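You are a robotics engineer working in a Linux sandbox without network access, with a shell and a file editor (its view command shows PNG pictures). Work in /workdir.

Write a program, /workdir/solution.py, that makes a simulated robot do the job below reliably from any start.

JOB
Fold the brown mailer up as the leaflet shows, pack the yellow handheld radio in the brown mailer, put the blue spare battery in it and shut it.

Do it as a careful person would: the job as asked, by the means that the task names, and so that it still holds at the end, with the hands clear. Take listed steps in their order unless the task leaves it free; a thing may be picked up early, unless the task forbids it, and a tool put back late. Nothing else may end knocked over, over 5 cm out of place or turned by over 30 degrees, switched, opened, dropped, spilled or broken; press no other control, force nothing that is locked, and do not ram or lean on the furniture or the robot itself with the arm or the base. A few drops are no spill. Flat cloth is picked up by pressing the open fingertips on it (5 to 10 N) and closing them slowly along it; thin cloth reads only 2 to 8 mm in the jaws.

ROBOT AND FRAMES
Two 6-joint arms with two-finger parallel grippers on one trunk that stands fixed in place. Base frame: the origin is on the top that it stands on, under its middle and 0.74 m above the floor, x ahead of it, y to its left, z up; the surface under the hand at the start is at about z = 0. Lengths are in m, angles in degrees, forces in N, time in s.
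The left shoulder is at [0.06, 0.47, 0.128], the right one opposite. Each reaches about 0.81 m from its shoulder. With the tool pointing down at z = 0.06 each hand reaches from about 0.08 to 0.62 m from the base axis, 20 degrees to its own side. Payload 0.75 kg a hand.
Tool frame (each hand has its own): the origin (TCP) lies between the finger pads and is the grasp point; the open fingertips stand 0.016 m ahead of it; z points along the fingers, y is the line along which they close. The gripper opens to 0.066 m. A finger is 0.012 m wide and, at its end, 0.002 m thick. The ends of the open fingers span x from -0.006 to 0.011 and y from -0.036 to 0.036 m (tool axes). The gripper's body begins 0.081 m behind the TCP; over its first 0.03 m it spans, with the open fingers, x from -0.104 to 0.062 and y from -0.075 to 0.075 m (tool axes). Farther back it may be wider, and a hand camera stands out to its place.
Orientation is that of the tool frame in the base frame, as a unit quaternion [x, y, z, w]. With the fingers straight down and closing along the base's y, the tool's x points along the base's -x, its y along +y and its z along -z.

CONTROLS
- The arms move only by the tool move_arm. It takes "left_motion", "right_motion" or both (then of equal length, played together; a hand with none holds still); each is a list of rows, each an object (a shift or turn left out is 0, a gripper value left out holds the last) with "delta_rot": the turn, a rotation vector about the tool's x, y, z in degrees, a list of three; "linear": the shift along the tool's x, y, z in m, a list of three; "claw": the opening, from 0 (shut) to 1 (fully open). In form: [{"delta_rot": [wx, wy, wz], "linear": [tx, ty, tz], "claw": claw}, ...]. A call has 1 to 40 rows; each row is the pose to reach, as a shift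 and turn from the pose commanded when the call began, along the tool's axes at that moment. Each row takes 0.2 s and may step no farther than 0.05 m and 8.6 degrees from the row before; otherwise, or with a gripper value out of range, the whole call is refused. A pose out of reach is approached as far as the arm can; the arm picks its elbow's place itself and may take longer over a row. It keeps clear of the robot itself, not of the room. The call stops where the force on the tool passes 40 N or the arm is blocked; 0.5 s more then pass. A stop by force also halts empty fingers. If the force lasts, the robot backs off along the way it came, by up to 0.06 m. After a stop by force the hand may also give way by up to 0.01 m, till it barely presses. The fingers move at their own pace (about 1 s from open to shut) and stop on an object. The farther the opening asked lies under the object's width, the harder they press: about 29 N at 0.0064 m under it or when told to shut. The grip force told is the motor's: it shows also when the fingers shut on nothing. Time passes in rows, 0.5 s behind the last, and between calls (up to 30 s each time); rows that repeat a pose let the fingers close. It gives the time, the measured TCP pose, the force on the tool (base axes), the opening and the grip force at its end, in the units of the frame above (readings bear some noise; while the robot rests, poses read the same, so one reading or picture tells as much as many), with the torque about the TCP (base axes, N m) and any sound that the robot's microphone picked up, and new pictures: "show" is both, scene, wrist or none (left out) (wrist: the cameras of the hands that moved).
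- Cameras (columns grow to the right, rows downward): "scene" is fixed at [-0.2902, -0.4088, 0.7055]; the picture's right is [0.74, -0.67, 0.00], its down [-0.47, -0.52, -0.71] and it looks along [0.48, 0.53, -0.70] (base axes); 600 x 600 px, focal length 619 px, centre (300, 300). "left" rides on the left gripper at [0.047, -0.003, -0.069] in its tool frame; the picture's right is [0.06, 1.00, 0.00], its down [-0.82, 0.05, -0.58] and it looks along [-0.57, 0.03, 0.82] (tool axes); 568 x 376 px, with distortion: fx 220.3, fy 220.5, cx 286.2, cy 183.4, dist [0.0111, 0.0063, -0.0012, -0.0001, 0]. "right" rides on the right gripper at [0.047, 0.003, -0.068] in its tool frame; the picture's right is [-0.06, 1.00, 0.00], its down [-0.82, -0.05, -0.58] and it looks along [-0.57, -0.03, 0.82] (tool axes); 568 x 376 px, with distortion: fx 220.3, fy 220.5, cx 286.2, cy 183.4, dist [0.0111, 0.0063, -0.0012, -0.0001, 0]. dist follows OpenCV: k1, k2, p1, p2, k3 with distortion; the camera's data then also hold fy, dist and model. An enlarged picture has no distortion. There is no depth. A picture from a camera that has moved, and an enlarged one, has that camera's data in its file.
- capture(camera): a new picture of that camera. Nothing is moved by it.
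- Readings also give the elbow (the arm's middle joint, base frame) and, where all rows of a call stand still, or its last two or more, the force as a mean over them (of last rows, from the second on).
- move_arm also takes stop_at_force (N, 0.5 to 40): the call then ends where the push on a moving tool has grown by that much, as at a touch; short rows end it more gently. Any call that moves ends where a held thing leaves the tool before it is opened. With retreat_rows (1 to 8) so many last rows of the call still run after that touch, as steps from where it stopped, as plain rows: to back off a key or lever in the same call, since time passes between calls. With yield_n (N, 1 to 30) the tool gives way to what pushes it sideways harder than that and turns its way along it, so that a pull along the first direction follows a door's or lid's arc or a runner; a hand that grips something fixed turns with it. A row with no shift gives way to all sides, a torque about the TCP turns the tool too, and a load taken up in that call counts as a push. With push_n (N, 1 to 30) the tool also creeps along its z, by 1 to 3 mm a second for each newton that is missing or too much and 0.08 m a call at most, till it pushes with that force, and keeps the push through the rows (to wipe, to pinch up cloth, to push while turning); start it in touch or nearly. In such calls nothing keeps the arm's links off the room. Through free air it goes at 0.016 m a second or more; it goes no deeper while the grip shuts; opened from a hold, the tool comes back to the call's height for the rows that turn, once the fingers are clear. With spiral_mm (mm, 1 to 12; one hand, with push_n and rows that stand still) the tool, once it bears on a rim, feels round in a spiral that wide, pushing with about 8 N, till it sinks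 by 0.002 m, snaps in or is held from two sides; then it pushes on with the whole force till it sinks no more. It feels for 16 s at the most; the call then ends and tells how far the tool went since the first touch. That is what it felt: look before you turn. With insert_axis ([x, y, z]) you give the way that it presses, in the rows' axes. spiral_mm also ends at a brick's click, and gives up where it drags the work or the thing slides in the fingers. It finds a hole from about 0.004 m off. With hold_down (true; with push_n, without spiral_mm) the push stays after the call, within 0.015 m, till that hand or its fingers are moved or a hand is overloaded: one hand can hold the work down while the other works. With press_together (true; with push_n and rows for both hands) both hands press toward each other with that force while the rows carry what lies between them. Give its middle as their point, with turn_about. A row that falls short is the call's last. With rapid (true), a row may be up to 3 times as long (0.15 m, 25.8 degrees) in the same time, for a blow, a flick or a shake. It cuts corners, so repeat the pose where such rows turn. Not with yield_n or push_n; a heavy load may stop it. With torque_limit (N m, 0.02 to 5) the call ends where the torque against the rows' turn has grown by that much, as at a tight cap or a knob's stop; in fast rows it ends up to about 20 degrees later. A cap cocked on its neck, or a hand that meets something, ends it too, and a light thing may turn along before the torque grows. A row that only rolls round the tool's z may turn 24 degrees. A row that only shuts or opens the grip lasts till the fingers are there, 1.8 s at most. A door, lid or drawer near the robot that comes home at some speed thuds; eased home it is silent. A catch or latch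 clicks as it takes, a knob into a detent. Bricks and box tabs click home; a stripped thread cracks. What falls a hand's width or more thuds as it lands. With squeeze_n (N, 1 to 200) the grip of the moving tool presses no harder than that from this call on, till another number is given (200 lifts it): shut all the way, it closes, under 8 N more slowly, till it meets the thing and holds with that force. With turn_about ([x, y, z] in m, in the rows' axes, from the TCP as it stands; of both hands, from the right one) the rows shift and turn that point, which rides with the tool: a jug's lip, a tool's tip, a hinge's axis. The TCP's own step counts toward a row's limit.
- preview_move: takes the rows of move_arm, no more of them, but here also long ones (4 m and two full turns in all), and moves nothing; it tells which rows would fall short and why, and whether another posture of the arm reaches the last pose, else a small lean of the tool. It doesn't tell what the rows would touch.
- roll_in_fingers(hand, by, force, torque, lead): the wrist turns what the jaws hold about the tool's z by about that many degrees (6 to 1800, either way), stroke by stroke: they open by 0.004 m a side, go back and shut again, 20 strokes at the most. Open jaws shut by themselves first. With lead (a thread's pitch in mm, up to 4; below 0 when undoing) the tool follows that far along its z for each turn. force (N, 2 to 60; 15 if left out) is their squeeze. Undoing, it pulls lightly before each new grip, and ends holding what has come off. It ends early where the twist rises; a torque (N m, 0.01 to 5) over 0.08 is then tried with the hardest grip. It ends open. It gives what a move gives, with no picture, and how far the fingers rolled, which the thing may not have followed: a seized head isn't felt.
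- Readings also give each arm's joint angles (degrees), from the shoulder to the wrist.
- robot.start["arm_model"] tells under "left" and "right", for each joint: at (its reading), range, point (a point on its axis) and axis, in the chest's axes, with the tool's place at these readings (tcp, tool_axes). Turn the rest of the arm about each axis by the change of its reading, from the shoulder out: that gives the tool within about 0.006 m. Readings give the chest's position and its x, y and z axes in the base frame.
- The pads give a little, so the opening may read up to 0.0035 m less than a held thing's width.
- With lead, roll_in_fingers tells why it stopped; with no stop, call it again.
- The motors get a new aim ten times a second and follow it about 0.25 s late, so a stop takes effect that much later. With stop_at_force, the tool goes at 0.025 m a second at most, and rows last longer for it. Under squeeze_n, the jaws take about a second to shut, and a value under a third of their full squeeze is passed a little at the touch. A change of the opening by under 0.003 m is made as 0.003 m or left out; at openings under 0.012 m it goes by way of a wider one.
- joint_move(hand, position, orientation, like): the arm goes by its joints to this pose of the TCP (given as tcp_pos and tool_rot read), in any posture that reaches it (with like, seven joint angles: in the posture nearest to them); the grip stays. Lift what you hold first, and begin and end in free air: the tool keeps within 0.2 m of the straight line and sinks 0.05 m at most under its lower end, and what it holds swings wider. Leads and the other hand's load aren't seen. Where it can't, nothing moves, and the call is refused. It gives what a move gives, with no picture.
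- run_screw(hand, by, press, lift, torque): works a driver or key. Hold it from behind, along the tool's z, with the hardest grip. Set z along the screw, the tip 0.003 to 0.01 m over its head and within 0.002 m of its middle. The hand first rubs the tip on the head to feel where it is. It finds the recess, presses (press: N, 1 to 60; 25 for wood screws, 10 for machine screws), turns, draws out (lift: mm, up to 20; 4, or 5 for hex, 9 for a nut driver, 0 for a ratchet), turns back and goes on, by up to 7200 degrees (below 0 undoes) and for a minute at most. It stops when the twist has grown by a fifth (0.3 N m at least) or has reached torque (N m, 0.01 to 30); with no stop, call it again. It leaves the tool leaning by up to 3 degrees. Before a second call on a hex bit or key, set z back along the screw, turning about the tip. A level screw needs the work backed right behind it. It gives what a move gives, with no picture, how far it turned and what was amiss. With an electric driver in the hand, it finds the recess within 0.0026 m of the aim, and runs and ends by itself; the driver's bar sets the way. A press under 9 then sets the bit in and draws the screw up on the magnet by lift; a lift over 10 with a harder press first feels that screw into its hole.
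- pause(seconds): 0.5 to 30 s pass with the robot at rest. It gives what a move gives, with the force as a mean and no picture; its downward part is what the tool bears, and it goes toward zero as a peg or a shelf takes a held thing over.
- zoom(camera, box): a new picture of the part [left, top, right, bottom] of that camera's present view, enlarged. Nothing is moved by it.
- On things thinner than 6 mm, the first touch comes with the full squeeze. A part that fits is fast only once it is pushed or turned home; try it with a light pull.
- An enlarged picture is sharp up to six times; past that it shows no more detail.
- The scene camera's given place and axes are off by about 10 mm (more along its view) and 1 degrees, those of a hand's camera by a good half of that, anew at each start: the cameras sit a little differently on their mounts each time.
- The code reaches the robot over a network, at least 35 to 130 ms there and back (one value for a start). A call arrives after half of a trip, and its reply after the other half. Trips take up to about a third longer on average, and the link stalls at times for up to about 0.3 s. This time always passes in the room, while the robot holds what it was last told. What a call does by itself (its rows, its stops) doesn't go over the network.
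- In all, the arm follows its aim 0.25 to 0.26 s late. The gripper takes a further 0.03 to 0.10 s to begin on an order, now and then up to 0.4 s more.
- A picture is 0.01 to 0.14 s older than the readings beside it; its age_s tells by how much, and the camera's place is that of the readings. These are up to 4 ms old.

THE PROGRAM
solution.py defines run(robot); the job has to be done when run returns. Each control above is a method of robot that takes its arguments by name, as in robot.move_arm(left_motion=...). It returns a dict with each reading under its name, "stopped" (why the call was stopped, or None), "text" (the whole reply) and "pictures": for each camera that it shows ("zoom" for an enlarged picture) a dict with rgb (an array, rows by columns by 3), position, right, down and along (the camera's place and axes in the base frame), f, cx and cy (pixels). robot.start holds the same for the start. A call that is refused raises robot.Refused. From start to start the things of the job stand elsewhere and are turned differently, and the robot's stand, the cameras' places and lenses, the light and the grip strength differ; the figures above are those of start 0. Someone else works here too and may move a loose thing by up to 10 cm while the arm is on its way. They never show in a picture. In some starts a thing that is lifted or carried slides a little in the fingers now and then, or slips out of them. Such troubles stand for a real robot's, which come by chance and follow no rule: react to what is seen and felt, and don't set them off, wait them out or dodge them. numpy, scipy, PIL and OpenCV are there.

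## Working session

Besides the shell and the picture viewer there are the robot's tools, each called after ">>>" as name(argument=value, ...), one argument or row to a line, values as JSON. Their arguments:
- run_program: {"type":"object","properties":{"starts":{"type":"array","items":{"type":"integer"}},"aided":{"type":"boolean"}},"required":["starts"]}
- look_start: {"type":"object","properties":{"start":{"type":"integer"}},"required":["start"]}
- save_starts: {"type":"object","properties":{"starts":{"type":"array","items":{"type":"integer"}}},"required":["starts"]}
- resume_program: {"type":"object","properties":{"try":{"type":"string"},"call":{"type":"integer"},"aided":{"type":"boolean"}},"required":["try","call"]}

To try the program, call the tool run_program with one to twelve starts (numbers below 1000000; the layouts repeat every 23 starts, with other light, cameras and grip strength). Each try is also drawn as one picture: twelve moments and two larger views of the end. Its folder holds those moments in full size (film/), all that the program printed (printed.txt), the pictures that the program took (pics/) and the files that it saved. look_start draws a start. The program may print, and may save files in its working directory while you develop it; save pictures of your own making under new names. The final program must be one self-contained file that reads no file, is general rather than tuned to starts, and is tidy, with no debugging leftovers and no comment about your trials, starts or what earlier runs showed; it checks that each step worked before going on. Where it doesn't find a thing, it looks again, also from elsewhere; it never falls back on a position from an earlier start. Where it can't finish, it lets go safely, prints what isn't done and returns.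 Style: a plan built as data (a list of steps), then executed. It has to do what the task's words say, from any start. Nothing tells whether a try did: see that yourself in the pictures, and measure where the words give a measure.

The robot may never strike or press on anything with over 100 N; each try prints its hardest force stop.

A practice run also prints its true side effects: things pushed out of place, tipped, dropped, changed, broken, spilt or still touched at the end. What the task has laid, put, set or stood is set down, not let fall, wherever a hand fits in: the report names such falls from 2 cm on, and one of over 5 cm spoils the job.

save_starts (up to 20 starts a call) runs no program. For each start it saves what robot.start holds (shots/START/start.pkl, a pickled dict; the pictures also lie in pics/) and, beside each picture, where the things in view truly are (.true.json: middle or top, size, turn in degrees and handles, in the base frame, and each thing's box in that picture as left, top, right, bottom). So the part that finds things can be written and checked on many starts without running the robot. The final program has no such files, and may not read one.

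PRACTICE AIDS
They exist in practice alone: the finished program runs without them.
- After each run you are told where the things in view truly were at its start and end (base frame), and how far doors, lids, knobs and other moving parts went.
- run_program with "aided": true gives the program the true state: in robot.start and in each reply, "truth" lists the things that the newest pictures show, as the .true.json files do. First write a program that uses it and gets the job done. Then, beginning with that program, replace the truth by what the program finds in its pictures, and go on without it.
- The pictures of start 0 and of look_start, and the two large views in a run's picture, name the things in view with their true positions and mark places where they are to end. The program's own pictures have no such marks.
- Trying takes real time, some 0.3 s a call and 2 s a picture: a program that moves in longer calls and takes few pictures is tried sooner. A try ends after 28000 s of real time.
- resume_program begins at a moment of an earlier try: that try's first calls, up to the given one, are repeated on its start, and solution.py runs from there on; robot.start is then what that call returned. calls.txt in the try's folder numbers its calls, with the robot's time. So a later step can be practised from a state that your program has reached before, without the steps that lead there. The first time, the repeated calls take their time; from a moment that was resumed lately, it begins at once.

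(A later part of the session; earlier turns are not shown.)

```bash
cd /workdir && ls && wc -l src/*.py dev/*.py && cat src/10_core.py
```

```text
dev
pics
runs
shots
solution.py
src
start0
tmp
   321 src/10_core.py
   118 src/20_mailer.py
   160 src/30_vision.py
    54 src/35_items.py
    86 src/40_cell.py
   343 src/50_fold.py
    49 src/60_shut.py
    16 dev/a1.py
    40 dev/a2.py
    29 dev/a3.py
    33 dev/a4.py
    12 dev/build.py
    60 dev/devtools.py
    77 dev/dry.py
    19 dev/e1.py
     4 dev/e10.py
    28 dev/e11.py
    13 dev/e12.py
     9 dev/e13.py
    10 dev/e14.py
     7 dev/e15.py
    10 dev/e16.py
    17 dev/e17.py
    26 dev/e2.py
    11 dev/e20.py
    11 dev/e21.py
     9 dev/e22.py
     9 dev/e23.py
    12 dev/e24.py
     7 dev/e25.py
     4 dev/e26.py
    10 dev/e27.py
     9 dev/e28.py
    13 dev/e3.py
    11 dev/e4.py
    13 dev/e5.py
    18 dev/e6.py
    13 dev/e7.py
     4 dev/e8.py
     6 dev/e9.py
    29 dev/kin.py
    71 dev/lib0.py
    20 dev/montage.py
    10 dev/plot.py
     8 dev/probe.py
    11 dev/reach.py
    26 dev/rect.py
    10 dev/t_find.py
    14 dev/tile.py
    14 dev/top.py
    77 dev/vis0.py
  1991 total
import re

import cv2
import numpy as np
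from scipy.ndimage import map_coordinates
from scipy.optimize import minimize
from scipy.spatial.transform import Rotation

HANDS = ("left", "right")
SIDE = {"left": 1, "right": -1}
OTHER = {"left": "right", "right": "left"}
OPENING = 66.0
TIP = 16.0
EX, EY, EZ = np.eye(3)


class Failed(Exception):
    """A step did not have its effect."""


# ---------------------------------------------------------------- geometry

def vec(*values):
    return np.array(values, float)


def unit(v):
    v = np.asarray(v, float)
    return v / np.linalg.norm(v)


def sin(degrees):
    return np.sin(np.radians(degrees))


def cos(degrees):
    return np.cos(np.radians(degrees))


def spin(rotvec):
    """Rotation matrix of a rotation vector in degrees."""
    return cv2.Rodrigues(np.radians(np.asarray(rotvec, float)))[0]


def turn_of(matrix):
    """Rotation vector of a rotation matrix, in degrees."""
    return Rotation.from_matrix(matrix).as_rotvec(degrees=True)


def heading(azimuth):
    return vec(cos(azimuth), sin(azimuth), 0)


def axes(along, closing):
    """Tool axes with the fingers along one direction and closing along the other."""
    z = unit(along)
    y = unit(closing - z * (z @ closing))
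    return np.c_[np.cross(y, z), y, z]


# ---------------------------------------------------------------- arms

class Arm:
    """Kinematics of one arm, its calibration and a model of its soft joints."""

    JOINTS = [0, 1, 3, 4, 5, 6]
    FRICTION = vec(0.20, 0.42, 0.42, 0.14, 0.06, 0.20)   # degrees of dead band, each way
    SOFTNESS = vec(0.85, 0.275, 0.27, 1.0, 0.34, 5.6)    # degrees per N m
    SAG = vec(0.0, 0.145, 0.16, 1.0, 0.3, 1.0)           # degrees per N m of own weight
    MASSES = (0.8, 0.32, 0.41, 0.12, 0.7)

    def __init__(self, name, start):
        model = start["arm_model"][name]
        chest = np.array(start["chest position"])
        pick = lambda key: np.array(model[key], float)[self.JOINTS]
        self.name = name
        self.home, self.limits = pick("at"), pick("range")
        self.points = 1e3 * (pick("point") + chest)
        self.hinges = np.array([unit(a) for a in pick("axis")])
        self.tcp = 1e3 * (np.array(model["tcp"]) + chest)
        self.frame = Rotation.from_matrix(np.array(model["tool_axes"]).T).as_matrix()
        self.zero = np.zeros(6)         # true joint angles minus read ones
        self.mount = np.zeros(6)        # shift and turn of the camera on its mount
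        self.lean = np.zeros(6)         # side of the dead band that each joint was last sent to
        self.trim = np.zeros(6)         # correction learnt while settling
        self.q = self.home.copy()
        self.read(start)
        self.aim = self.q - self.sag(self.q)
        self.goal = Way(*self.pose(), claw=self.width / OPENING)
        self.goal_q = self.q.copy()

    def chain(self, q):
        """TCP, tool axes, joint points and joint axes at these joint angles."""
        turn, shift, points, hinges = np.eye(3), np.zeros(3), [], []
        for point, hinge, angle in zip(self.points, self.hinges, q - self.home):
            points.append(turn @ point + shift)
            hinges.append(turn @ hinge)
            step = spin(hinge * angle)
            shift = shift + turn @ (point - step @ point)
            turn = turn @ step
        return turn @ self.tcp + shift, turn @ self.frame, np.array(points), np.array(hinges)

    def solve(self, p, R, q):
        """Joint angles for a pose, searched from q, and how far they miss it."""
        q = q.copy()
        for _ in range(40):
            p0, R0, points, hinges = self.chain(q)
            error = np.r_[p - p0, 3 * turn_of(R @ R0.T)]
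            if np.abs(error).max() < 0.01:
                break
            J = np.vstack([np.radians(np.cross(hinges, p0 - points)).T, 3 * hinges.T])
            step = np.linalg.solve(J.T @ J + 1e-3 * np.eye(6), J.T @ error)
            q = np.clip(q + step * min(1, 20 / np.abs(step).max()), *self.limits.T)
        return q, np.linalg.norm(error)

    def sag(self, q):
        p, R, points, hinges = self.chain(q)
        centres = [0.3 * points[1] + 0.7 * points[2], *(points[2:5] + points[3:6]) / 2, p - R @ vec(10, 0, 115)]
        torque = np.zeros(6)
        for joint, (mass, centre) in enumerate(zip(self.MASSES, centres), 2):
            torque[:joint] -= 9.81e-3 * mass * np.cross(hinges[:joint], centre - points[:joint])[:, 2]
        return self.SAG * torque

    def give(self, q, force, at):
        """How much farther the joints must be aimed to press with this force at a point of the tool."""
        p, R, points, hinges = self.chain(q)
        return self.SOFTNESS * 1e-3 * (np.cross(hinges, p + R @ at - points) @ force)

    def read(self, reply):
        get = lambda key: np.array(reply[f"{self.name}_{key}"], float)
        p, R = 1e3 * get("tcp_pos"), Rotation.from_quat(get("tool_rot")).as_matrix()
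        self.q = self.solve(p, R, get("joint angles")[self.JOINTS])[0]
        self.width = 1e3 * float(get("gripper_width"))
        self.force = get("mean force" if f"{self.name}_mean force" in reply else "contact_force")

    def halt(self):
        """Take note that a stop has left the arm commanded to about where it is."""
        self.aim, self.goal_q = self.q - self.sag(self.q), self.q.copy()
        self.goal = Way(*self.pose(), claw=self.goal.claw)

    def pose(self):
        return self.chain(self.q + self.zero)[:2]

    def point(self, at):
        p, R = self.pose()
        return p + R @ at

    def miss(self):
        """How far the working point of the tool is from where the present way point wants it."""
        return self.point(self.goal.at) - self.goal.p - self.goal.R @ self.goal.at

    def anchor(self):
        """Let the present way point follow a new calibration."""
        self.goal.p, self.goal.R = self.chain(self.goal_q + self.zero)[:2]

    def posture(self, way, near=None):
        """Joint readings at a way point: with the elbow up and the wrist bent down, or near the given ones."""
        if near is None:
            wrist, side = way.p - 220 * way.R[:, 2] - self.points[0], SIDE[self.name]
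            waist = -side * np.degrees(np.arctan2(wrist[1], wrist[0]))
            yaw = side * (np.degrees(np.arctan2(way.R[1, 1], way.R[0, 1])) - 90)
            near = vec(waist, 10, 100, 0, 70, (waist + yaw + 180) % 360 - 180)
        q, miss = self.solve(way.p, way.R, near + self.zero)
        if miss > 2:
            raise Failed(f"the {self.name} hand cannot reach {way.p.round()}")
        return q - self.zero

    def aim_for(self, way, q):
        """Joint aims that bring the joints to q and the tool to press as the way point says."""
        self.lean = np.clip(self.lean + (q - self.goal_q) / 0.15, -1, 1)
        self.goal, self.goal_q = way, q
        return q - self.sag(q) + self.FRICTION * self.lean + self.give(q, way.force, way.at) + self.trim


class Way:
    """A way point: true TCP, tool axes, opening, and the force to exert at a point of the tool."""

    def __init__(self, p, R, claw=None, force=(0, 0, 0), at=(0, 0, TIP)):
        self.p, self.R, self.claw = np.array(p, float), R, claw
        self.force, self.at = np.array(force, float), np.array(at, float)

    def but(self, shift=(0, 0, 0), claw=None, force=None):
        return Way(self.p + shift, self.R, self.claw if claw is None else claw,
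                   self.force if force is None else force, self.at)

    def back(self, distance):
        """The same, drawn back along the fingers and pressing on nothing."""
        return self.but(-distance * self.R[:, 2], force=(0, 0, 0))

    def towards(self, other, share):
        mix = lambda a, b: a + (b - a) * share
        R = self.R @ spin(share * turn_of(self.R.T @ other.R))
        at = mix(self.at, other.at)
        p = mix(self.p + self.R @ self.at, other.p + other.R @ other.at) - R @ at
        return Way(p, R, mix(self.claw, other.claw), mix(self.force, other.force), at)

    def rows_to(self, other, step):
        turn = np.linalg.norm(turn_of(self.R.T @ other.R))
        return max(np.linalg.norm(other.p - self.p) / step, turn / min(7, 0.6 * step),
                   abs(other.claw - self.claw) / 0.16, np.linalg.norm(other.force - self.force) / (1 + step), 1)


class Rig:
    """The robot, moved in true coordinates (mm)."""

    def __init__(self, robot):
        self.robot = robot
        self.arms = {hand: Arm(hand, robot.start) for hand in HANDS}
        self.clicks = 0

    def call(self, control, **arguments):
        reply = getattr(self.robot, control)(**arguments)
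        self.clicks += sum(line.count("click") for line in reply["text"].splitlines() if line.startswith("heard"))
        if "left_tcp_pos" in reply:
            for arm in self.arms.values():
                arm.read(reply)
        return reply

    def command(self, hand, aim):
        """Go by the joints; this also tells exactly what the arm is commanded to."""
        arm = self.arms[hand]
        arm.aim, (p, R) = aim, arm.chain(aim)[:2]
        self.call("joint_move", hand=hand, position=(p / 1e3).tolist(), like=np.insert(aim, 2, 0).tolist(),
                  orientation=Rotation.from_matrix(R).as_quat().tolist())

    def jump(self, hand, way):
        arm = self.arms[hand]
        arm.trim = np.zeros(6)
        self.command(hand, arm.aim_for(way.but(claw=arm.goal.claw), arm.posture(way)))

    def move(self, paths, speed=100, rest=0, **options):
        """Follow lists of way points, one list for each hand that moves, side by side. Speed is in mm/s."""
        aims = {hand: [] for hand in paths}
        for hand in paths:
            self.arms[hand].anchor()
        for index in range(max(map(len, paths.values()))):
            legs = {}
            for hand, path in paths.items():
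                begin, end = self.arms[hand].goal, path[min(index, len(path) - 1)]
                legs[hand] = begin, end.but(claw=begin.claw if end.claw is None else None)
            count = int(np.ceil(max(a.rows_to(b, 0.2 * speed) for a, b in legs.values()) - 1e-6))
            for hand, (begin, end) in legs.items():
                arm = self.arms[hand]
                for row in range(1, count + 1):
                    way = begin.towards(end, row / count)
                    aims[hand].append((arm.aim_for(way, arm.posture(way, arm.goal_q)), way.claw))
        self.play({hand: rows + rows[-1:] * rest for hand, rows in aims.items()}, **options)

    def swing(self, paths, rest=0):
        """Go briskly through way points in free air, joint by joint."""
        aims = {}
        for hand, path in paths.items():
            arm, aims[hand] = self.arms[hand], []
            arm.trim = np.zeros(6)
            for way in path:
                way = way.but(claw=arm.goal.claw if way.claw is None else None)
                begin, end = arm.goal_q, arm.posture(way)
                poses = [arm.chain(q)[:2] for q in np.linspace(begin, end, 9)]
                count = max(np.abs(end - begin).max() / 14, *(
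                    8 * max(np.linalg.norm(p1 - p0) / 55, np.linalg.norm(turn_of(R0.T @ R1)) / 16)
                    for (p0, R0), (p1, R1) in zip(poses, poses[1:])))
                for q in np.linspace(begin, end, int(count) + 2)[1:]:
                    aims[hand].append((arm.aim_for(way, q), way.claw))
        count = max(map(len, aims.values())) + rest
        self.play({hand: rows + rows[-1:] * (count - len(rows)) for hand, rows in aims.items()}, rapid=True)

    def paced(self, aims, scale):
        """The same rows, with more put in where a step would be too long."""
        last, rows = {hand: self.arms[hand].aim for hand in aims}, {hand: [] for hand in aims}
        for step in zip(*aims.values()):
            size = 0
            for hand, (aim, _) in zip(aims, step):
                (p0, R0), (p1, R1) = (self.arms[hand].chain(q)[:2] for q in (last[hand], aim))
                size = max(size, np.linalg.norm(p1 - p0) / 46, np.linalg.norm(turn_of(R0.T @ R1)) / 8)
            for hand, (aim, claw) in zip(aims, step):
                rows[hand] += [(q, claw) for q in np.linspace(last[hand], aim, int(size / scale) + 2)[1:]]
                last[hand] = aim
        return rows

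    def play(self, aims, holding=False, **options):
        """Send rows of joint aims. Card that only passes between the fingers may leave them; what is held may not."""
        aims = self.paced(aims, 3 if options.get("rapid") else 1)
        while any(aims.values()):
            motions = {}
            for hand, rows in aims.items():
                arm = self.arms[hand]
                p0, R0 = arm.chain(arm.aim)[:2]
                motions[hand + "_motion"] = motion = []
                for arm.aim, claw in rows[:40]:
                    p, R = arm.chain(arm.aim)[:2]
                    motion.append({"linear": (R0.T @ (p - p0) / 1e3).tolist(),
                                   "delta_rot": turn_of(R0.T @ R).tolist(), "claw": float(np.clip(claw, 0, 1))})
            reply, done = self.call("move_arm", **motions, **options), 40
            stopped = reply["stopped"]
            if stopped and (holding or "left the tool" not in stopped):
                for hand in aims:
                    self.arms[hand].halt()
                raise Failed(f"a move was stopped: {stopped}")
            if stopped:
                row = re.search(r"row (\d+)", stopped)
                done = int(row.group(1)) if row else 1
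            for hand, rows in aims.items():
                if stopped or f"{hand} hand out of reach" in reply["text"]:
                    self.command(hand, rows[:done][-1][0])
            aims = {hand: rows[done:] for hand, rows in aims.items()}

    def settle(self, hands, within=1.2, tries=2):
        """Trim the aims of hands in free air until they stand at their way points."""
        for _ in range(tries):
            aims = {}
            for hand in hands:
                arm = self.arms[hand]
                if np.linalg.norm(arm.miss()) < within:
                    continue
                error = arm.goal_q - arm.q
                lean = np.clip(arm.lean + error / 0.15, -1, 1)
                step = 0.8 * error + arm.FRICTION * (lean - arm.lean)
                arm.lean, arm.trim = lean, arm.trim + 0.8 * error
                aims[hand] = [(arm.aim + step, arm.goal.claw)] * 2
            if aims:
                self.play(aims)
```

```bash
cd /workdir && cat src/20_mailer.py src/30_vision.py
```

```text
# ---------------------------------------------------------------- the mailer
# Its own frame: u from the front wall to the lid, v to the left, z up from the table (mm).

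CARD = 3.0
HALF_U, HALF_V, WALL = 54.0, 90.9, 65.0
EAR_V, WING_V, LID, SPINE, INNER = 87.4, 79.6, 104.5, 6.6, 62.4
SLOTS = [[(a, s * 81.7), (b, s * 81.7), (b, s * 86.2), (a, s * 86.2)]
         for s in (1, -1) for a, b in ((16.8, 39.6), (-39.6, -16.8))]


def die_cut():
    """Each panel of the flat blank: parent, a point of its crease, the way it lies from there, outline."""
    across = lambda half: half + [(u, -v) for u, v in half[::-1]]
    along = lambda half: half + [(-u, v) for u, v in half[::-1]]
    panels = {
        "floor": (None, None, None, across([(-54, 90.9), (54, 90.9)])),
        "front": ("floor", (-54, 0), (-1, 0), across([(-54, 87.4), (-118.8, 87.4), (-118.8, 11), (-113.3, 9.6),
                                                      (-109.3, 5.6), (-107.8, 0.1)])),
        "back": ("floor", (54, 0), (1, 0), across([(54, 87.4), (119, 87.4)])),
        "lid": ("back", (119, 0), (1, 0), across([(119, 79.6), (223.5, 79.6)])),
        "tuck": ("lid", (223.5, 0), (1, 0), across([(223.5, 75.4), (261.5, 75.4), (269.2, 73.9), (275.6, 69.5),
                                                    (280, 63.1), (281.5, 55.4)])),
    }
    ear = [(57, 87.4), (57, 133), (60.9, 137), (100.9, 137), (114.9, 112.3), (116.7, 87.4)]
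    for hand, s in SIDE.items():
        for name, parent, v, outline in (
                ("front ear", "front", 87.4, [(-u, v) for u, v in ear]),
                ("back ear", "back", 87.4, ear),
                ("wing", "lid", 79.6, [(121.8, 79.6), (123, 89.4), (126.2, 98), (133.1, 108.4), (141.3, 116.8),
                                       (152.7, 126.3), (165.4, 135.4), (196.9, 135.4), (216.8, 79.6)]),
                ("outer", "floor", 90.9, along([(54, 90.9), (55.2, 96.7), (55.2, 155.9)])),
                ("spine", f"{hand} outer", 155.9, along([(51.2, 155.9), (51, 162.5)])),
                ("inner", f"{hand} spine", 162.5, along([(51, 162.5), (48.4, 224.9), (38.6, 224.9), (36.8, 228),
                                                         (19.5, 228), (18, 224.9)]))):
            panels[f"{hand} {name}"] = (parent, (0, s * v), (0, s), [(u, s * v) for u, v in outline])
    return panels


PANELS = die_cut()
NAMES = list(PANELS)


def inside(points, outline):
    """Which of these plane points lie within a polygon."""
    a = np.asarray(outline, float)
    b = np.roll(a, -1, 0)
    x, y = points[:, :1], points[:, 1:2]
    crossing = a[:, 0] + (y - a[:, 1]) * (b[:, 0] - a[:, 0]) / (b[:, 1] - a[:, 1] + 1e-12)
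    return (((a[:, 1] > y) != (b[:, 1] > y)) & (x < crossing)).sum(1) % 2 == 1


def edge_samples(step=3.5):
    """Points along the panels' edges, with their outward directions and their panels."""
    points, normals, owners = [], [], []
    for index, outline, sense in [(i, p[3], 1) for i, p in enumerate(PANELS.values())] + [(0, s, -1) for s in SLOTS]:
        corners = np.array(outline, float)
        sense *= np.sign(cv2.contourArea(corners.astype(np.float32), True))
        for a, b in zip(corners, np.roll(corners, -1, 0)):
            length = np.linalg.norm(b - a)
            count = int(length / step) if length > 5 else 0
            for k in range(count):
                points.append(a + (b - a) * (k + 0.5) / count)
                normals.append(sense * vec(b[1] - a[1], a[0] - b[0]) / length)
                owners.append(index)
    flat = lambda rows, z: np.c_[rows, np.full(len(rows), z)]
    return flat(points, CARD / 2), flat(normals, 0), np.array(owners)


EDGE_POINTS, EDGE_NORMALS, EDGE_OWNERS = edge_samples()


class Mailer:
    """Where the mailer lies (x, y, turn) and how far each crease is folded."""

    def __init__(self):
        self.place = np.zeros(3)
        self.folds = np.zeros(len(NAMES))

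    def __getitem__(self, name):
        return self.folds[NAMES.index(name)]

    def __setitem__(self, name, angle):
        self.folds[NAMES.index(name)] = angle

    @property
    def R(self):
        return spin(self.place[2] * EZ)

    def at(self, u, v, z):
        return vec(*self.place[:2], 0) + self.R @ vec(u, v, z)

    def local(self, point):
        return self.R.T @ (point - self.at(0, 0, 0))

    def frames(self):
        """For each panel the turn and the shift that take it from the flat blank to where it is."""
        turns, shifts = [self.R], [self.at(0, 0, 0)]
        for (parent, point, way, _), angle in zip(list(PANELS.values())[1:], self.folds[1:]):
            fold, pivot = spin(angle * vec(way[1], -way[0], 0)), vec(*point, CARD / 2)
            index = NAMES.index(parent)
            shifts.append(shifts[index] + turns[index] @ (pivot - fold @ pivot))
            turns.append(turns[index] @ fold)
        return np.array(turns), np.array(shifts)

    def range_along(self, eye, rays):
        """At which multiple of each ray from the eye the card is first met."""
        nearest = np.full(len(rays), np.inf)
        for name, turn, shift in zip(NAMES, *self.frames()):
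            origin, way = turn.T @ (eye - shift), rays @ turn
            share = (np.copysign(CARD / 2, origin[2] - CARD / 2) + CARD / 2 - origin[2]) / (way[:, 2] + 1e-12)
            spots = origin[:2] + share[:, None] * way[:, :2]
            hit = (share > 0) & inside(spots, PANELS[name][3])
            for slot in SLOTS if name == "floor" else ():
                hit &= ~inside(spots, slot)
            nearest = np.where(hit, np.minimum(nearest, share), nearest)
        return nearest


# ---------------------------------------------------------------- pictures

class View:
    """A picture, the calibrated place of its camera, and its colours relative to the green table top."""

    def __init__(self, picture, arm=None, mount=None):
        self.rgb = np.asarray(picture["rgb"])
        self.lens = {key: picture[key] for key in ("f", "fy", "cx", "cy", "dist") if key in picture}
        self.arm, self.mount = arm, arm.mount if arm else mount
        self.p = 1e3 * np.array(picture["position"], float)
        self.R = Rotation.from_matrix(np.c_[picture["right"], picture["down"], picture["along"]]).as_matrix()
        if arm:
            self.q = arm.q.copy()
            p, R = arm.chain(self.q)[:2]
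            self.p, self.R = R.T @ (self.p - p), R.T @ self.R
        smooth = cv2.GaussianBlur(self.rgb.astype(np.float32), (0, 0), 0.7) + 3
        self.light = smooth.mean(2)
        red, green = np.log(smooth[..., 0] / smooth[..., 1]), np.log(smooth[..., 1] / smooth[..., 2])
        top = (red < -0.06) & (green > 0) & (green - red > 0.2) & (self.light > 35)
        cast = (np.median(red[top]), np.median(green[top])) if top.sum() > 1000 else (-0.18, 0.15)
        self.red, self.green = red - cast[0], green - cast[1]
        self.table = (self.red < 0.1) & (np.abs(self.green) < 0.13) & (self.light > 22)
        self.card = (self.red > 0.25) & (self.red < 0.6) & (self.green > 0.04) & (self.green < 0.42) & (self.light > 25)
        self.brown = smooth[..., 0] * np.exp(-cast[0] - 0.18) - 0.5 * (smooth[..., 1] + smooth[..., 2])

    def camera(self):
        p, R = self.p + self.R @ self.mount[:3], self.R @ spin(self.mount[3:])
        if self.arm:
            tcp, tool = self.arm.chain(self.q + self.arm.zero)[:2]
            p, R = tcp + tool @ p, tool @ R
        return p, R

    def project(self, points, camera=None):
        """Pixel positions of base-frame points; those behind the camera come far outside the picture."""
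        p, R = camera or self.camera()
        local = (points - p) @ R
        depth = np.maximum(local[..., 2], 1.0)
        x, y = local[..., 0] / depth, local[..., 1] / depth
        k1, k2, p1, p2, k3 = self.lens.get("dist", np.zeros(5))
        r2 = np.minimum(x * x + y * y, 4)
        gain = 1 + r2 * (k1 + r2 * (k2 + r2 * k3))
        x, y = x * gain + 2 * p1 * x * y + p2 * (r2 + 2 * x * x), y * gain + p1 * (r2 + 2 * y * y) + 2 * p2 * x * y
        pixels = np.stack([self.lens["cx"] + self.lens["f"] * x,
                           self.lens["cy"] + self.lens.get("fy", self.lens["f"]) * y], -1)
        return np.where(local[..., 2:] > 20, pixels, -1e4)

    def holds(self, pixels, margin=0):
        height, width = self.light.shape
        return (pixels > margin).all(-1) & (pixels[..., 0] < width - margin) & (pixels[..., 1] < height - margin)

    @staticmethod
    def sample(image, pixels):
        return map_coordinates(image.astype(np.float32), [pixels[..., 1] - 0.5, pixels[..., 0] - 0.5], order=1)


class Edges:
    """The mailer's edges that a view should show against the table, and where it does show them."""

    def __init__(self, view, mailer, reach):
        self.view, self.mailer = view, mailer
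        camera = view.camera()
        turns, shifts = (part[EDGE_OWNERS] for part in mailer.frames())
        placed = lambda flat: np.einsum("nij,nj->ni", turns, flat) + shifts
        rays = camera[0] - placed(EDGE_POINTS)
        facing = np.einsum("ni,ni->n", turns[:, :, 2], rays) / np.linalg.norm(rays, axis=1)
        flat = EDGE_POINTS + np.sign(facing)[:, None] * EZ * CARD / 2
        pixels = view.project(placed(flat), camera)
        outward = view.project(placed(flat + EDGE_NORMALS), camera) - pixels
        normals = view.project(placed(flat + np.cross(EDGE_NORMALS, EZ)), camera) - pixels
        normals = normals[:, ::-1] * (1, -1) / (np.linalg.norm(normals, axis=1, keepdims=True) + 1e-9)
        scale = (normals * outward).sum(1)
        normals *= np.sign(scale)[:, None]
        keep = np.flatnonzero(view.holds(pixels, 5) & (np.abs(facing) > 0.15))
        meets = lambda mm: mailer.range_along(camera[0], placed(flat + mm * EDGE_NORMALS)[keep] - camera[0])
        keep = keep[(meets(-0.5) > 0.99) & np.isinf(meets(3.5))]
        narrow = np.isfinite(meets(9))
        if reach > 8:
            keep, narrow = keep[~narrow], narrow[~narrow]
        self.expected = len(keep)
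        shift, found = self.search(pixels[keep], normals[keep], reach, narrow)
        keep = keep[found]
        self.flat, self.owners, self.normals = flat[keep], EDGE_OWNERS[keep], normals[keep]
        self.seen = pixels[keep] + shift[found, None] * self.normals

    def search(self, pixels, normals, reach, narrow):
        """Along each normal, the nearest good step from card to something else."""
        steps = np.arange(-reach - 10, reach + 10.01, 0.5)
        lines = pixels[:, None] + steps[None, :, None] * normals[:, None]
        total = lambda image: np.pad(np.cumsum(self.view.sample(image, lines), 1), ((0, 0), (1, 0)))
        card, table, brown = total(self.view.card), total(self.view.table), self.view.sample(self.view.brown, lines)
        k = np.arange(20, len(steps) - 20)
        drop = (brown[:, k - 1] - brown[:, k + 1]) * self.view.holds(lines[:, k], 3)
        on_card = (card[:, k - 2] - card[:, k - 10]) / 8 > 0.7
        on_table = ((table[:, k + 20] - table[:, k + 3]) / 17 > 0.35) | (narrow[:, None] & (drop > 3))
        score = drop * on_card * on_table * (1 - 0.5 * np.abs(steps[k]) / reach)
        rows, best = np.arange(len(pixels)), score.argmax(1)
        found = (score[rows, best] > 1) & (best > 0) & (best < len(k) - 1)
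        best = np.clip(best, 1, len(k) - 2)
        a, b, c = drop[rows, best - 1], drop[rows, best], drop[rows, best + 1]
        return steps[k][best] + 0.5 * np.clip(0.5 * (a - c) / (a - 2 * b + c - 1e-6), -1, 1), found

    def misfit(self, frames=None):
        turns, shifts = frames or self.mailer.frames()
        points = np.einsum("nij,nj->ni", turns[self.owners], self.flat) + shifts[self.owners]
        return ((self.view.project(points) - self.seen) * self.normals).sum(1)

    def agreeing(self):
        return np.abs(self.misfit()) < 1.5


def fit(views, mailer, unknowns, reaches, centres=None):
    """Adjust the unknowns, given as (array, index, spread), till the mailer's edges lie where the views show them."""
    get = lambda: np.array([array[index] for array, index, _ in unknowns])
    spread = np.array([s for _, _, s in unknowns], float)
    centres = get() if centres is None else centres

    def misfit(values):
        for (array, index, _), value in zip(unknowns, values):
            array[index] = value
        frames = mailer.frames()
        return np.concatenate([e.misfit(frames) for e in edges])

    for reach in reaches:
        edges = [Edges(view, mailer, reach) for view in views]
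        values = get()
        base = misfit(values)
        J = np.array([(misfit(values + 0.01 * e) - base) / 0.01 for e in np.eye(len(values))]).T
        step = np.zeros(len(values))
        for _ in range(5):
            weight = 1 / (1 + ((base + J @ step) / (0.15 * reach)) ** 2) / (0.4 * reach) ** 2
            information = J.T @ (J * weight[:, None]) + np.diag(spread ** -2)
            step = -np.linalg.solve(information, J.T @ (weight * base) + (values - centres) / spread ** 2)
        misfit(values + step)
    return edges, np.sqrt(np.diag(np.linalg.inv(information)))


def loose(array, spreads):
    return [(array, index, spread) for index, spread in enumerate(spreads)]


def search_blank(views, turns):
    """The place at which the flat blank best covers the card that the views show."""
    cell, half = 4.0, 85
    grid = np.stack([*np.meshgrid(np.arange(-400, 800, cell), np.arange(-500, 700, cell)), np.full((300, 300), CARD)], -1)
    evidence = np.zeros(grid.shape[:2], np.float32)
    for view in views:
        evidence += view.sample(1.0 * view.card - view.table, view.project(grid))
    best = (-np.inf, None)
    for turn in turns:
        shape = np.zeros((2 * half + 1, 2 * half + 1), np.uint8)
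        for panel in PANELS.values():
            corners = np.array(panel[3]) @ spin(turn * EZ)[:2, :2].T / cell + half
            cv2.fillPoly(shape, [np.round(16 * corners).astype(np.int32)], 1, shift=4)
        pattern = 2 * shape.astype(np.float32) - cv2.dilate(shape, np.ones((11, 11), np.uint8))
        _, score, _, (column, row) = cv2.minMaxLoc(cv2.matchTemplate(evidence, pattern, cv2.TM_CCORR))
        if score > best[0]:
            best = score, vec(*grid[row + half, column + half, :2], turn)
    return best[1]
```

```bash
cd /workdir && cat src/35_items.py src/40_cell.py
```

```text
# ---------------------------------------------------------------- the things to pack

class Item:
    """A flat thing with a coloured rim: its body's size, the rim's width, and how far it sticks out at its head."""

    def __init__(self, name, size, rim, head, tint):
        self.name, self.size, self.rim, self.head, self.tint = name, vec(*size), rim, head, tint
        along, across = np.meshgrid(*(np.arange(-half - 5.5, half + 6) for half in self.size[:2] / 2))
        self.spots = np.c_[along.ravel(), across.ravel()]
        depth = (self.size[:2] / 2 - np.abs(self.spots)).min(1)
        self.band, self.margin = (depth > 0) & (depth < rim), depth < -1
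        self.weights = self.band / self.band.sum() - self.margin / self.margin.sum()

    def laid(self, place, z, spots=None):
        """Points of the top face when the body's middle and its head's azimuth are at this place."""
        flat = place[:2] + (self.spots if spots is None else spots) @ spin(place[2] * EZ)[:2, :2].T
        return np.c_[flat, np.full(len(flat), z)]

    def find(self, view, floor, middle, reach):
        """Where a view shows it lying at this height within reach of a point: x, y and azimuth, or None."""
        cell, z, camera = 2.0, floor + self.size[2], view.camera()
        colour = np.clip(self.tint(view), 0, 1).astype(np.float32)
        shown = lambda image, points: view.sample(image, view.project(points, camera))
        half = int(np.hypot(*self.size[:2]) / 2 / cell) + 5
        steps = cell * np.arange(-int(reach / cell) - half, int(reach / cell) + half + 1)
        grid = np.stack([*np.meshgrid(middle[0] + steps, middle[1] + steps), np.full((len(steps),) * 2, z)], -1)
        evidence, best = shown(colour, grid), (-np.inf, None)
        for turn in range(0, 180, 5):
            pattern = np.zeros((2 * half + 1,) * 2, np.float32)
            columns, rows = np.round(self.laid(vec(0, 0, turn), 0)[:, :2].T / cell).astype(int) + half
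            np.add.at(pattern, (rows, columns), self.weights)
            _, score, _, (column, row) = cv2.minMaxLoc(cv2.matchTemplate(evidence, pattern, cv2.TM_CCORR))
            if score > best[0]:
                best = score, vec(*grid[row + half, column + half, :2], turn)
        result = minimize(lambda place: -shown(colour, self.laid(place, z)) @ self.weights, best[1], method="Nelder-Mead",
                          options={"initial_simplex": best[1] + 2 * np.eye(4, 3), "xatol": 0.1, "fatol": 1e-3})
        place, self.score = result.x, -result.fun
        if self.score < 0.3:
            return None
        keys = self.spots[(np.abs(self.spots[:, 0] + 13) < 3) & (np.abs(self.spots[:, 1]) < 14)]
        if shown(view.light, self.laid(place, z, keys)).mean() < shown(view.light, self.laid(place, z, -keys)).mean():
            place[2] -= 180
        return place

    def on_table(self, view, place):
        around = self.laid(place, 0, 1.3 * self.spots[self.margin])
        return view.sample(view.table, view.project(around)).mean() > 0.6


BOARD = 10.0
RADIO = Item("radio", (93, 49, 22), 4, 32, lambda view: np.minimum((view.green - 0.3) / 0.5, view.red / 0.2))
BATTERY = Item("battery", (72, 44, 17), 5, 0, lambda view: (-view.green - 0.35) / 0.25 * (view.light > 20))


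# ---------------------------------------------------------------- the work cell

class Cell:
    """The rig, what is known of the mailer, and the ways of looking at it."""

    ZERO_SPREAD = (1.5, 0.6, 0.6, 3.5, 2.0, 4.0)
    MOUNT_SPREAD = (6, 6, 8, 0.5, 0.5, 0.5)

    def __init__(self, robot):
        self.rig = Rig(robot)
        self.arms = self.rig.arms
        self.mailer = Mailer()
        self.scene_mount = np.zeros(6)

    def view(self, camera, box=None):
        if box is None:
            picture = self.rig.call("capture", camera=camera)["pictures"][camera]
        else:
            picture = self.rig.call("zoom", camera=camera, box=[int(x) for x in box])["pictures"]["zoom"]
        return View(picture, self.arms.get(camera), self.scene_mount)

    def aside(self, hand):
        return Way(vec(270, 380 * SIDE[hand], 220), axes(-EZ, EY))

    def gaze(self, hand, target, distance, lean, pitch, yaw):
        """A way point from which the hand's camera sees the target above the fingers."""
        R = spin(yaw * EZ) @ spin(-SIDE[hand] * lean * EX) @ spin(pitch * EY) @ axes(-EZ, EY)
        return Way(target - R @ (vec(47, 0, -69) + distance * vec(-sin(20), 0, cos(20))), R, claw=1)

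    def calibrate(self):
        """Find the blank, then both arms' joint zeros and the cameras' mounts from views of it."""
        rig, mailer = self.rig, self.mailer
        for hand, arm in self.arms.items():
            rig.jump(hand, self.aside(hand))
        scene = self.view("scene")
        mailer.place[:] = search_blank([scene], range(-180, 180, 4))
        scene_unknowns = loose(self.scene_mount, (7, 7, 12, 0.7, 0.7, 0.7))
        fit([scene], mailer, loose(mailer.place, (30, 30, 5)) + scene_unknowns, (10, 8, 5, 3))
        place, everything, all_views = mailer.place.copy(), [], []
        for hand, arm in self.arms.items():
            unknowns = loose(arm.zero, self.ZERO_SPREAD) + loose(arm.mount, self.MOUNT_SPREAD)
            views = []
            for dx, dy, distance, lean, pitch, yaw in ((0, 0, 330, 20, 10, 0), (0, 30, 260, 10, -15, -50),
                                                       (30, 30, 250, 35, 15, 45), (-40, 110, 190, 0, -10, 30),
                                                       (40, 100, 190, 30, 20, -30), (-40, 60, 190, 30, -20, 0)):
                target = vec(place[0] + 70 + dx, place[1] + SIDE[hand] * dy, 0)
                rig.move({hand: [self.gaze(hand, target, distance, lean, pitch, SIDE[hand] * yaw)]}, speed=150, rest=2)
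                views.append(self.view(hand))
                if len(views) == 1:
                    mailer.place[:] = search_blank(views, place[2] + np.arange(-12, 13, 3))
                fit(views, mailer, loose(mailer.place, (12, 12, 1.5)) + unknowns,
                    (30, 30, 20, 12, 8, 4) if len(views) < 4 else (15, 8, 4), np.r_[place, np.zeros(12)])
            rig.move({hand: [self.aside(hand)]}, speed=150)
            everything += unknowns
            all_views += views
            place = mailer.place.copy() if hand == "left" else place
        edges, spread = fit(all_views + [scene], mailer, loose(mailer.place, (20, 20, 3)) + everything + scene_unknowns,
                            (25, 15, 8, 5, 3, 3), np.r_[place, np.zeros(30)])
        print("calib", mailer.place, [(int(e.agreeing().sum()), e.expected) for e in edges], spread)
        for arm in self.arms.values():
            print(arm.zero, arm.mount)

    def tip(self, spot, azimuth, tilt=0.0, slant=0.0, camera=-1, claw=0.0, finger=0, force=(0, 0, 0)):
        """A way point, in the mailer's frame, for the tip of one finger or for the middle between both.

        The fingers close along the azimuth; finger 1 is the one on that side, finger -1 the other. The wrist tilts
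        toward the azimuth and slants to the left of it, and the camera is to its left (1) or right (-1).
        """
        R = self.mailer.R @ spin(azimuth * EZ) @ spin(tilt * EY) @ spin(-slant * EX) @ axes(-EZ, camera * EX)
        at = vec(0, camera * finger * (OPENING / 2 * claw + 1), TIP)
        return Way(self.mailer.at(*spot) - R @ at, R, claw, self.mailer.R @ np.asarray(force, float), at)

    def grip(self, spot, along, camera, claw=0.0, force=(0, 0, 0)):
        """A way point, in the mailer's frame, with the fingertips at a spot, pointing along, and the camera to one side."""
        R = self.mailer.R @ axes(along, np.cross(along, camera))
        return Way(self.mailer.at(*spot) - TIP * R[:, 2], R, claw, self.mailer.R @ np.asarray(force, float))

    def locate(self, cameras, panels=(), slack=5):
        """Measure the mailer's place and the folds of these panels."""
        views = [self.view(camera) for camera in cameras]
        unknowns = loose(self.mailer.place, (slack, slack, slack / 2.5))
        unknowns += [(self.mailer.folds, index, 10 if name in panels else 1) for index, name in enumerate(NAMES) if index]
        edges, spread = fit(views, self.mailer, unknowns, (20, 12, 8, 4, 3))
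        return edges, spread
```

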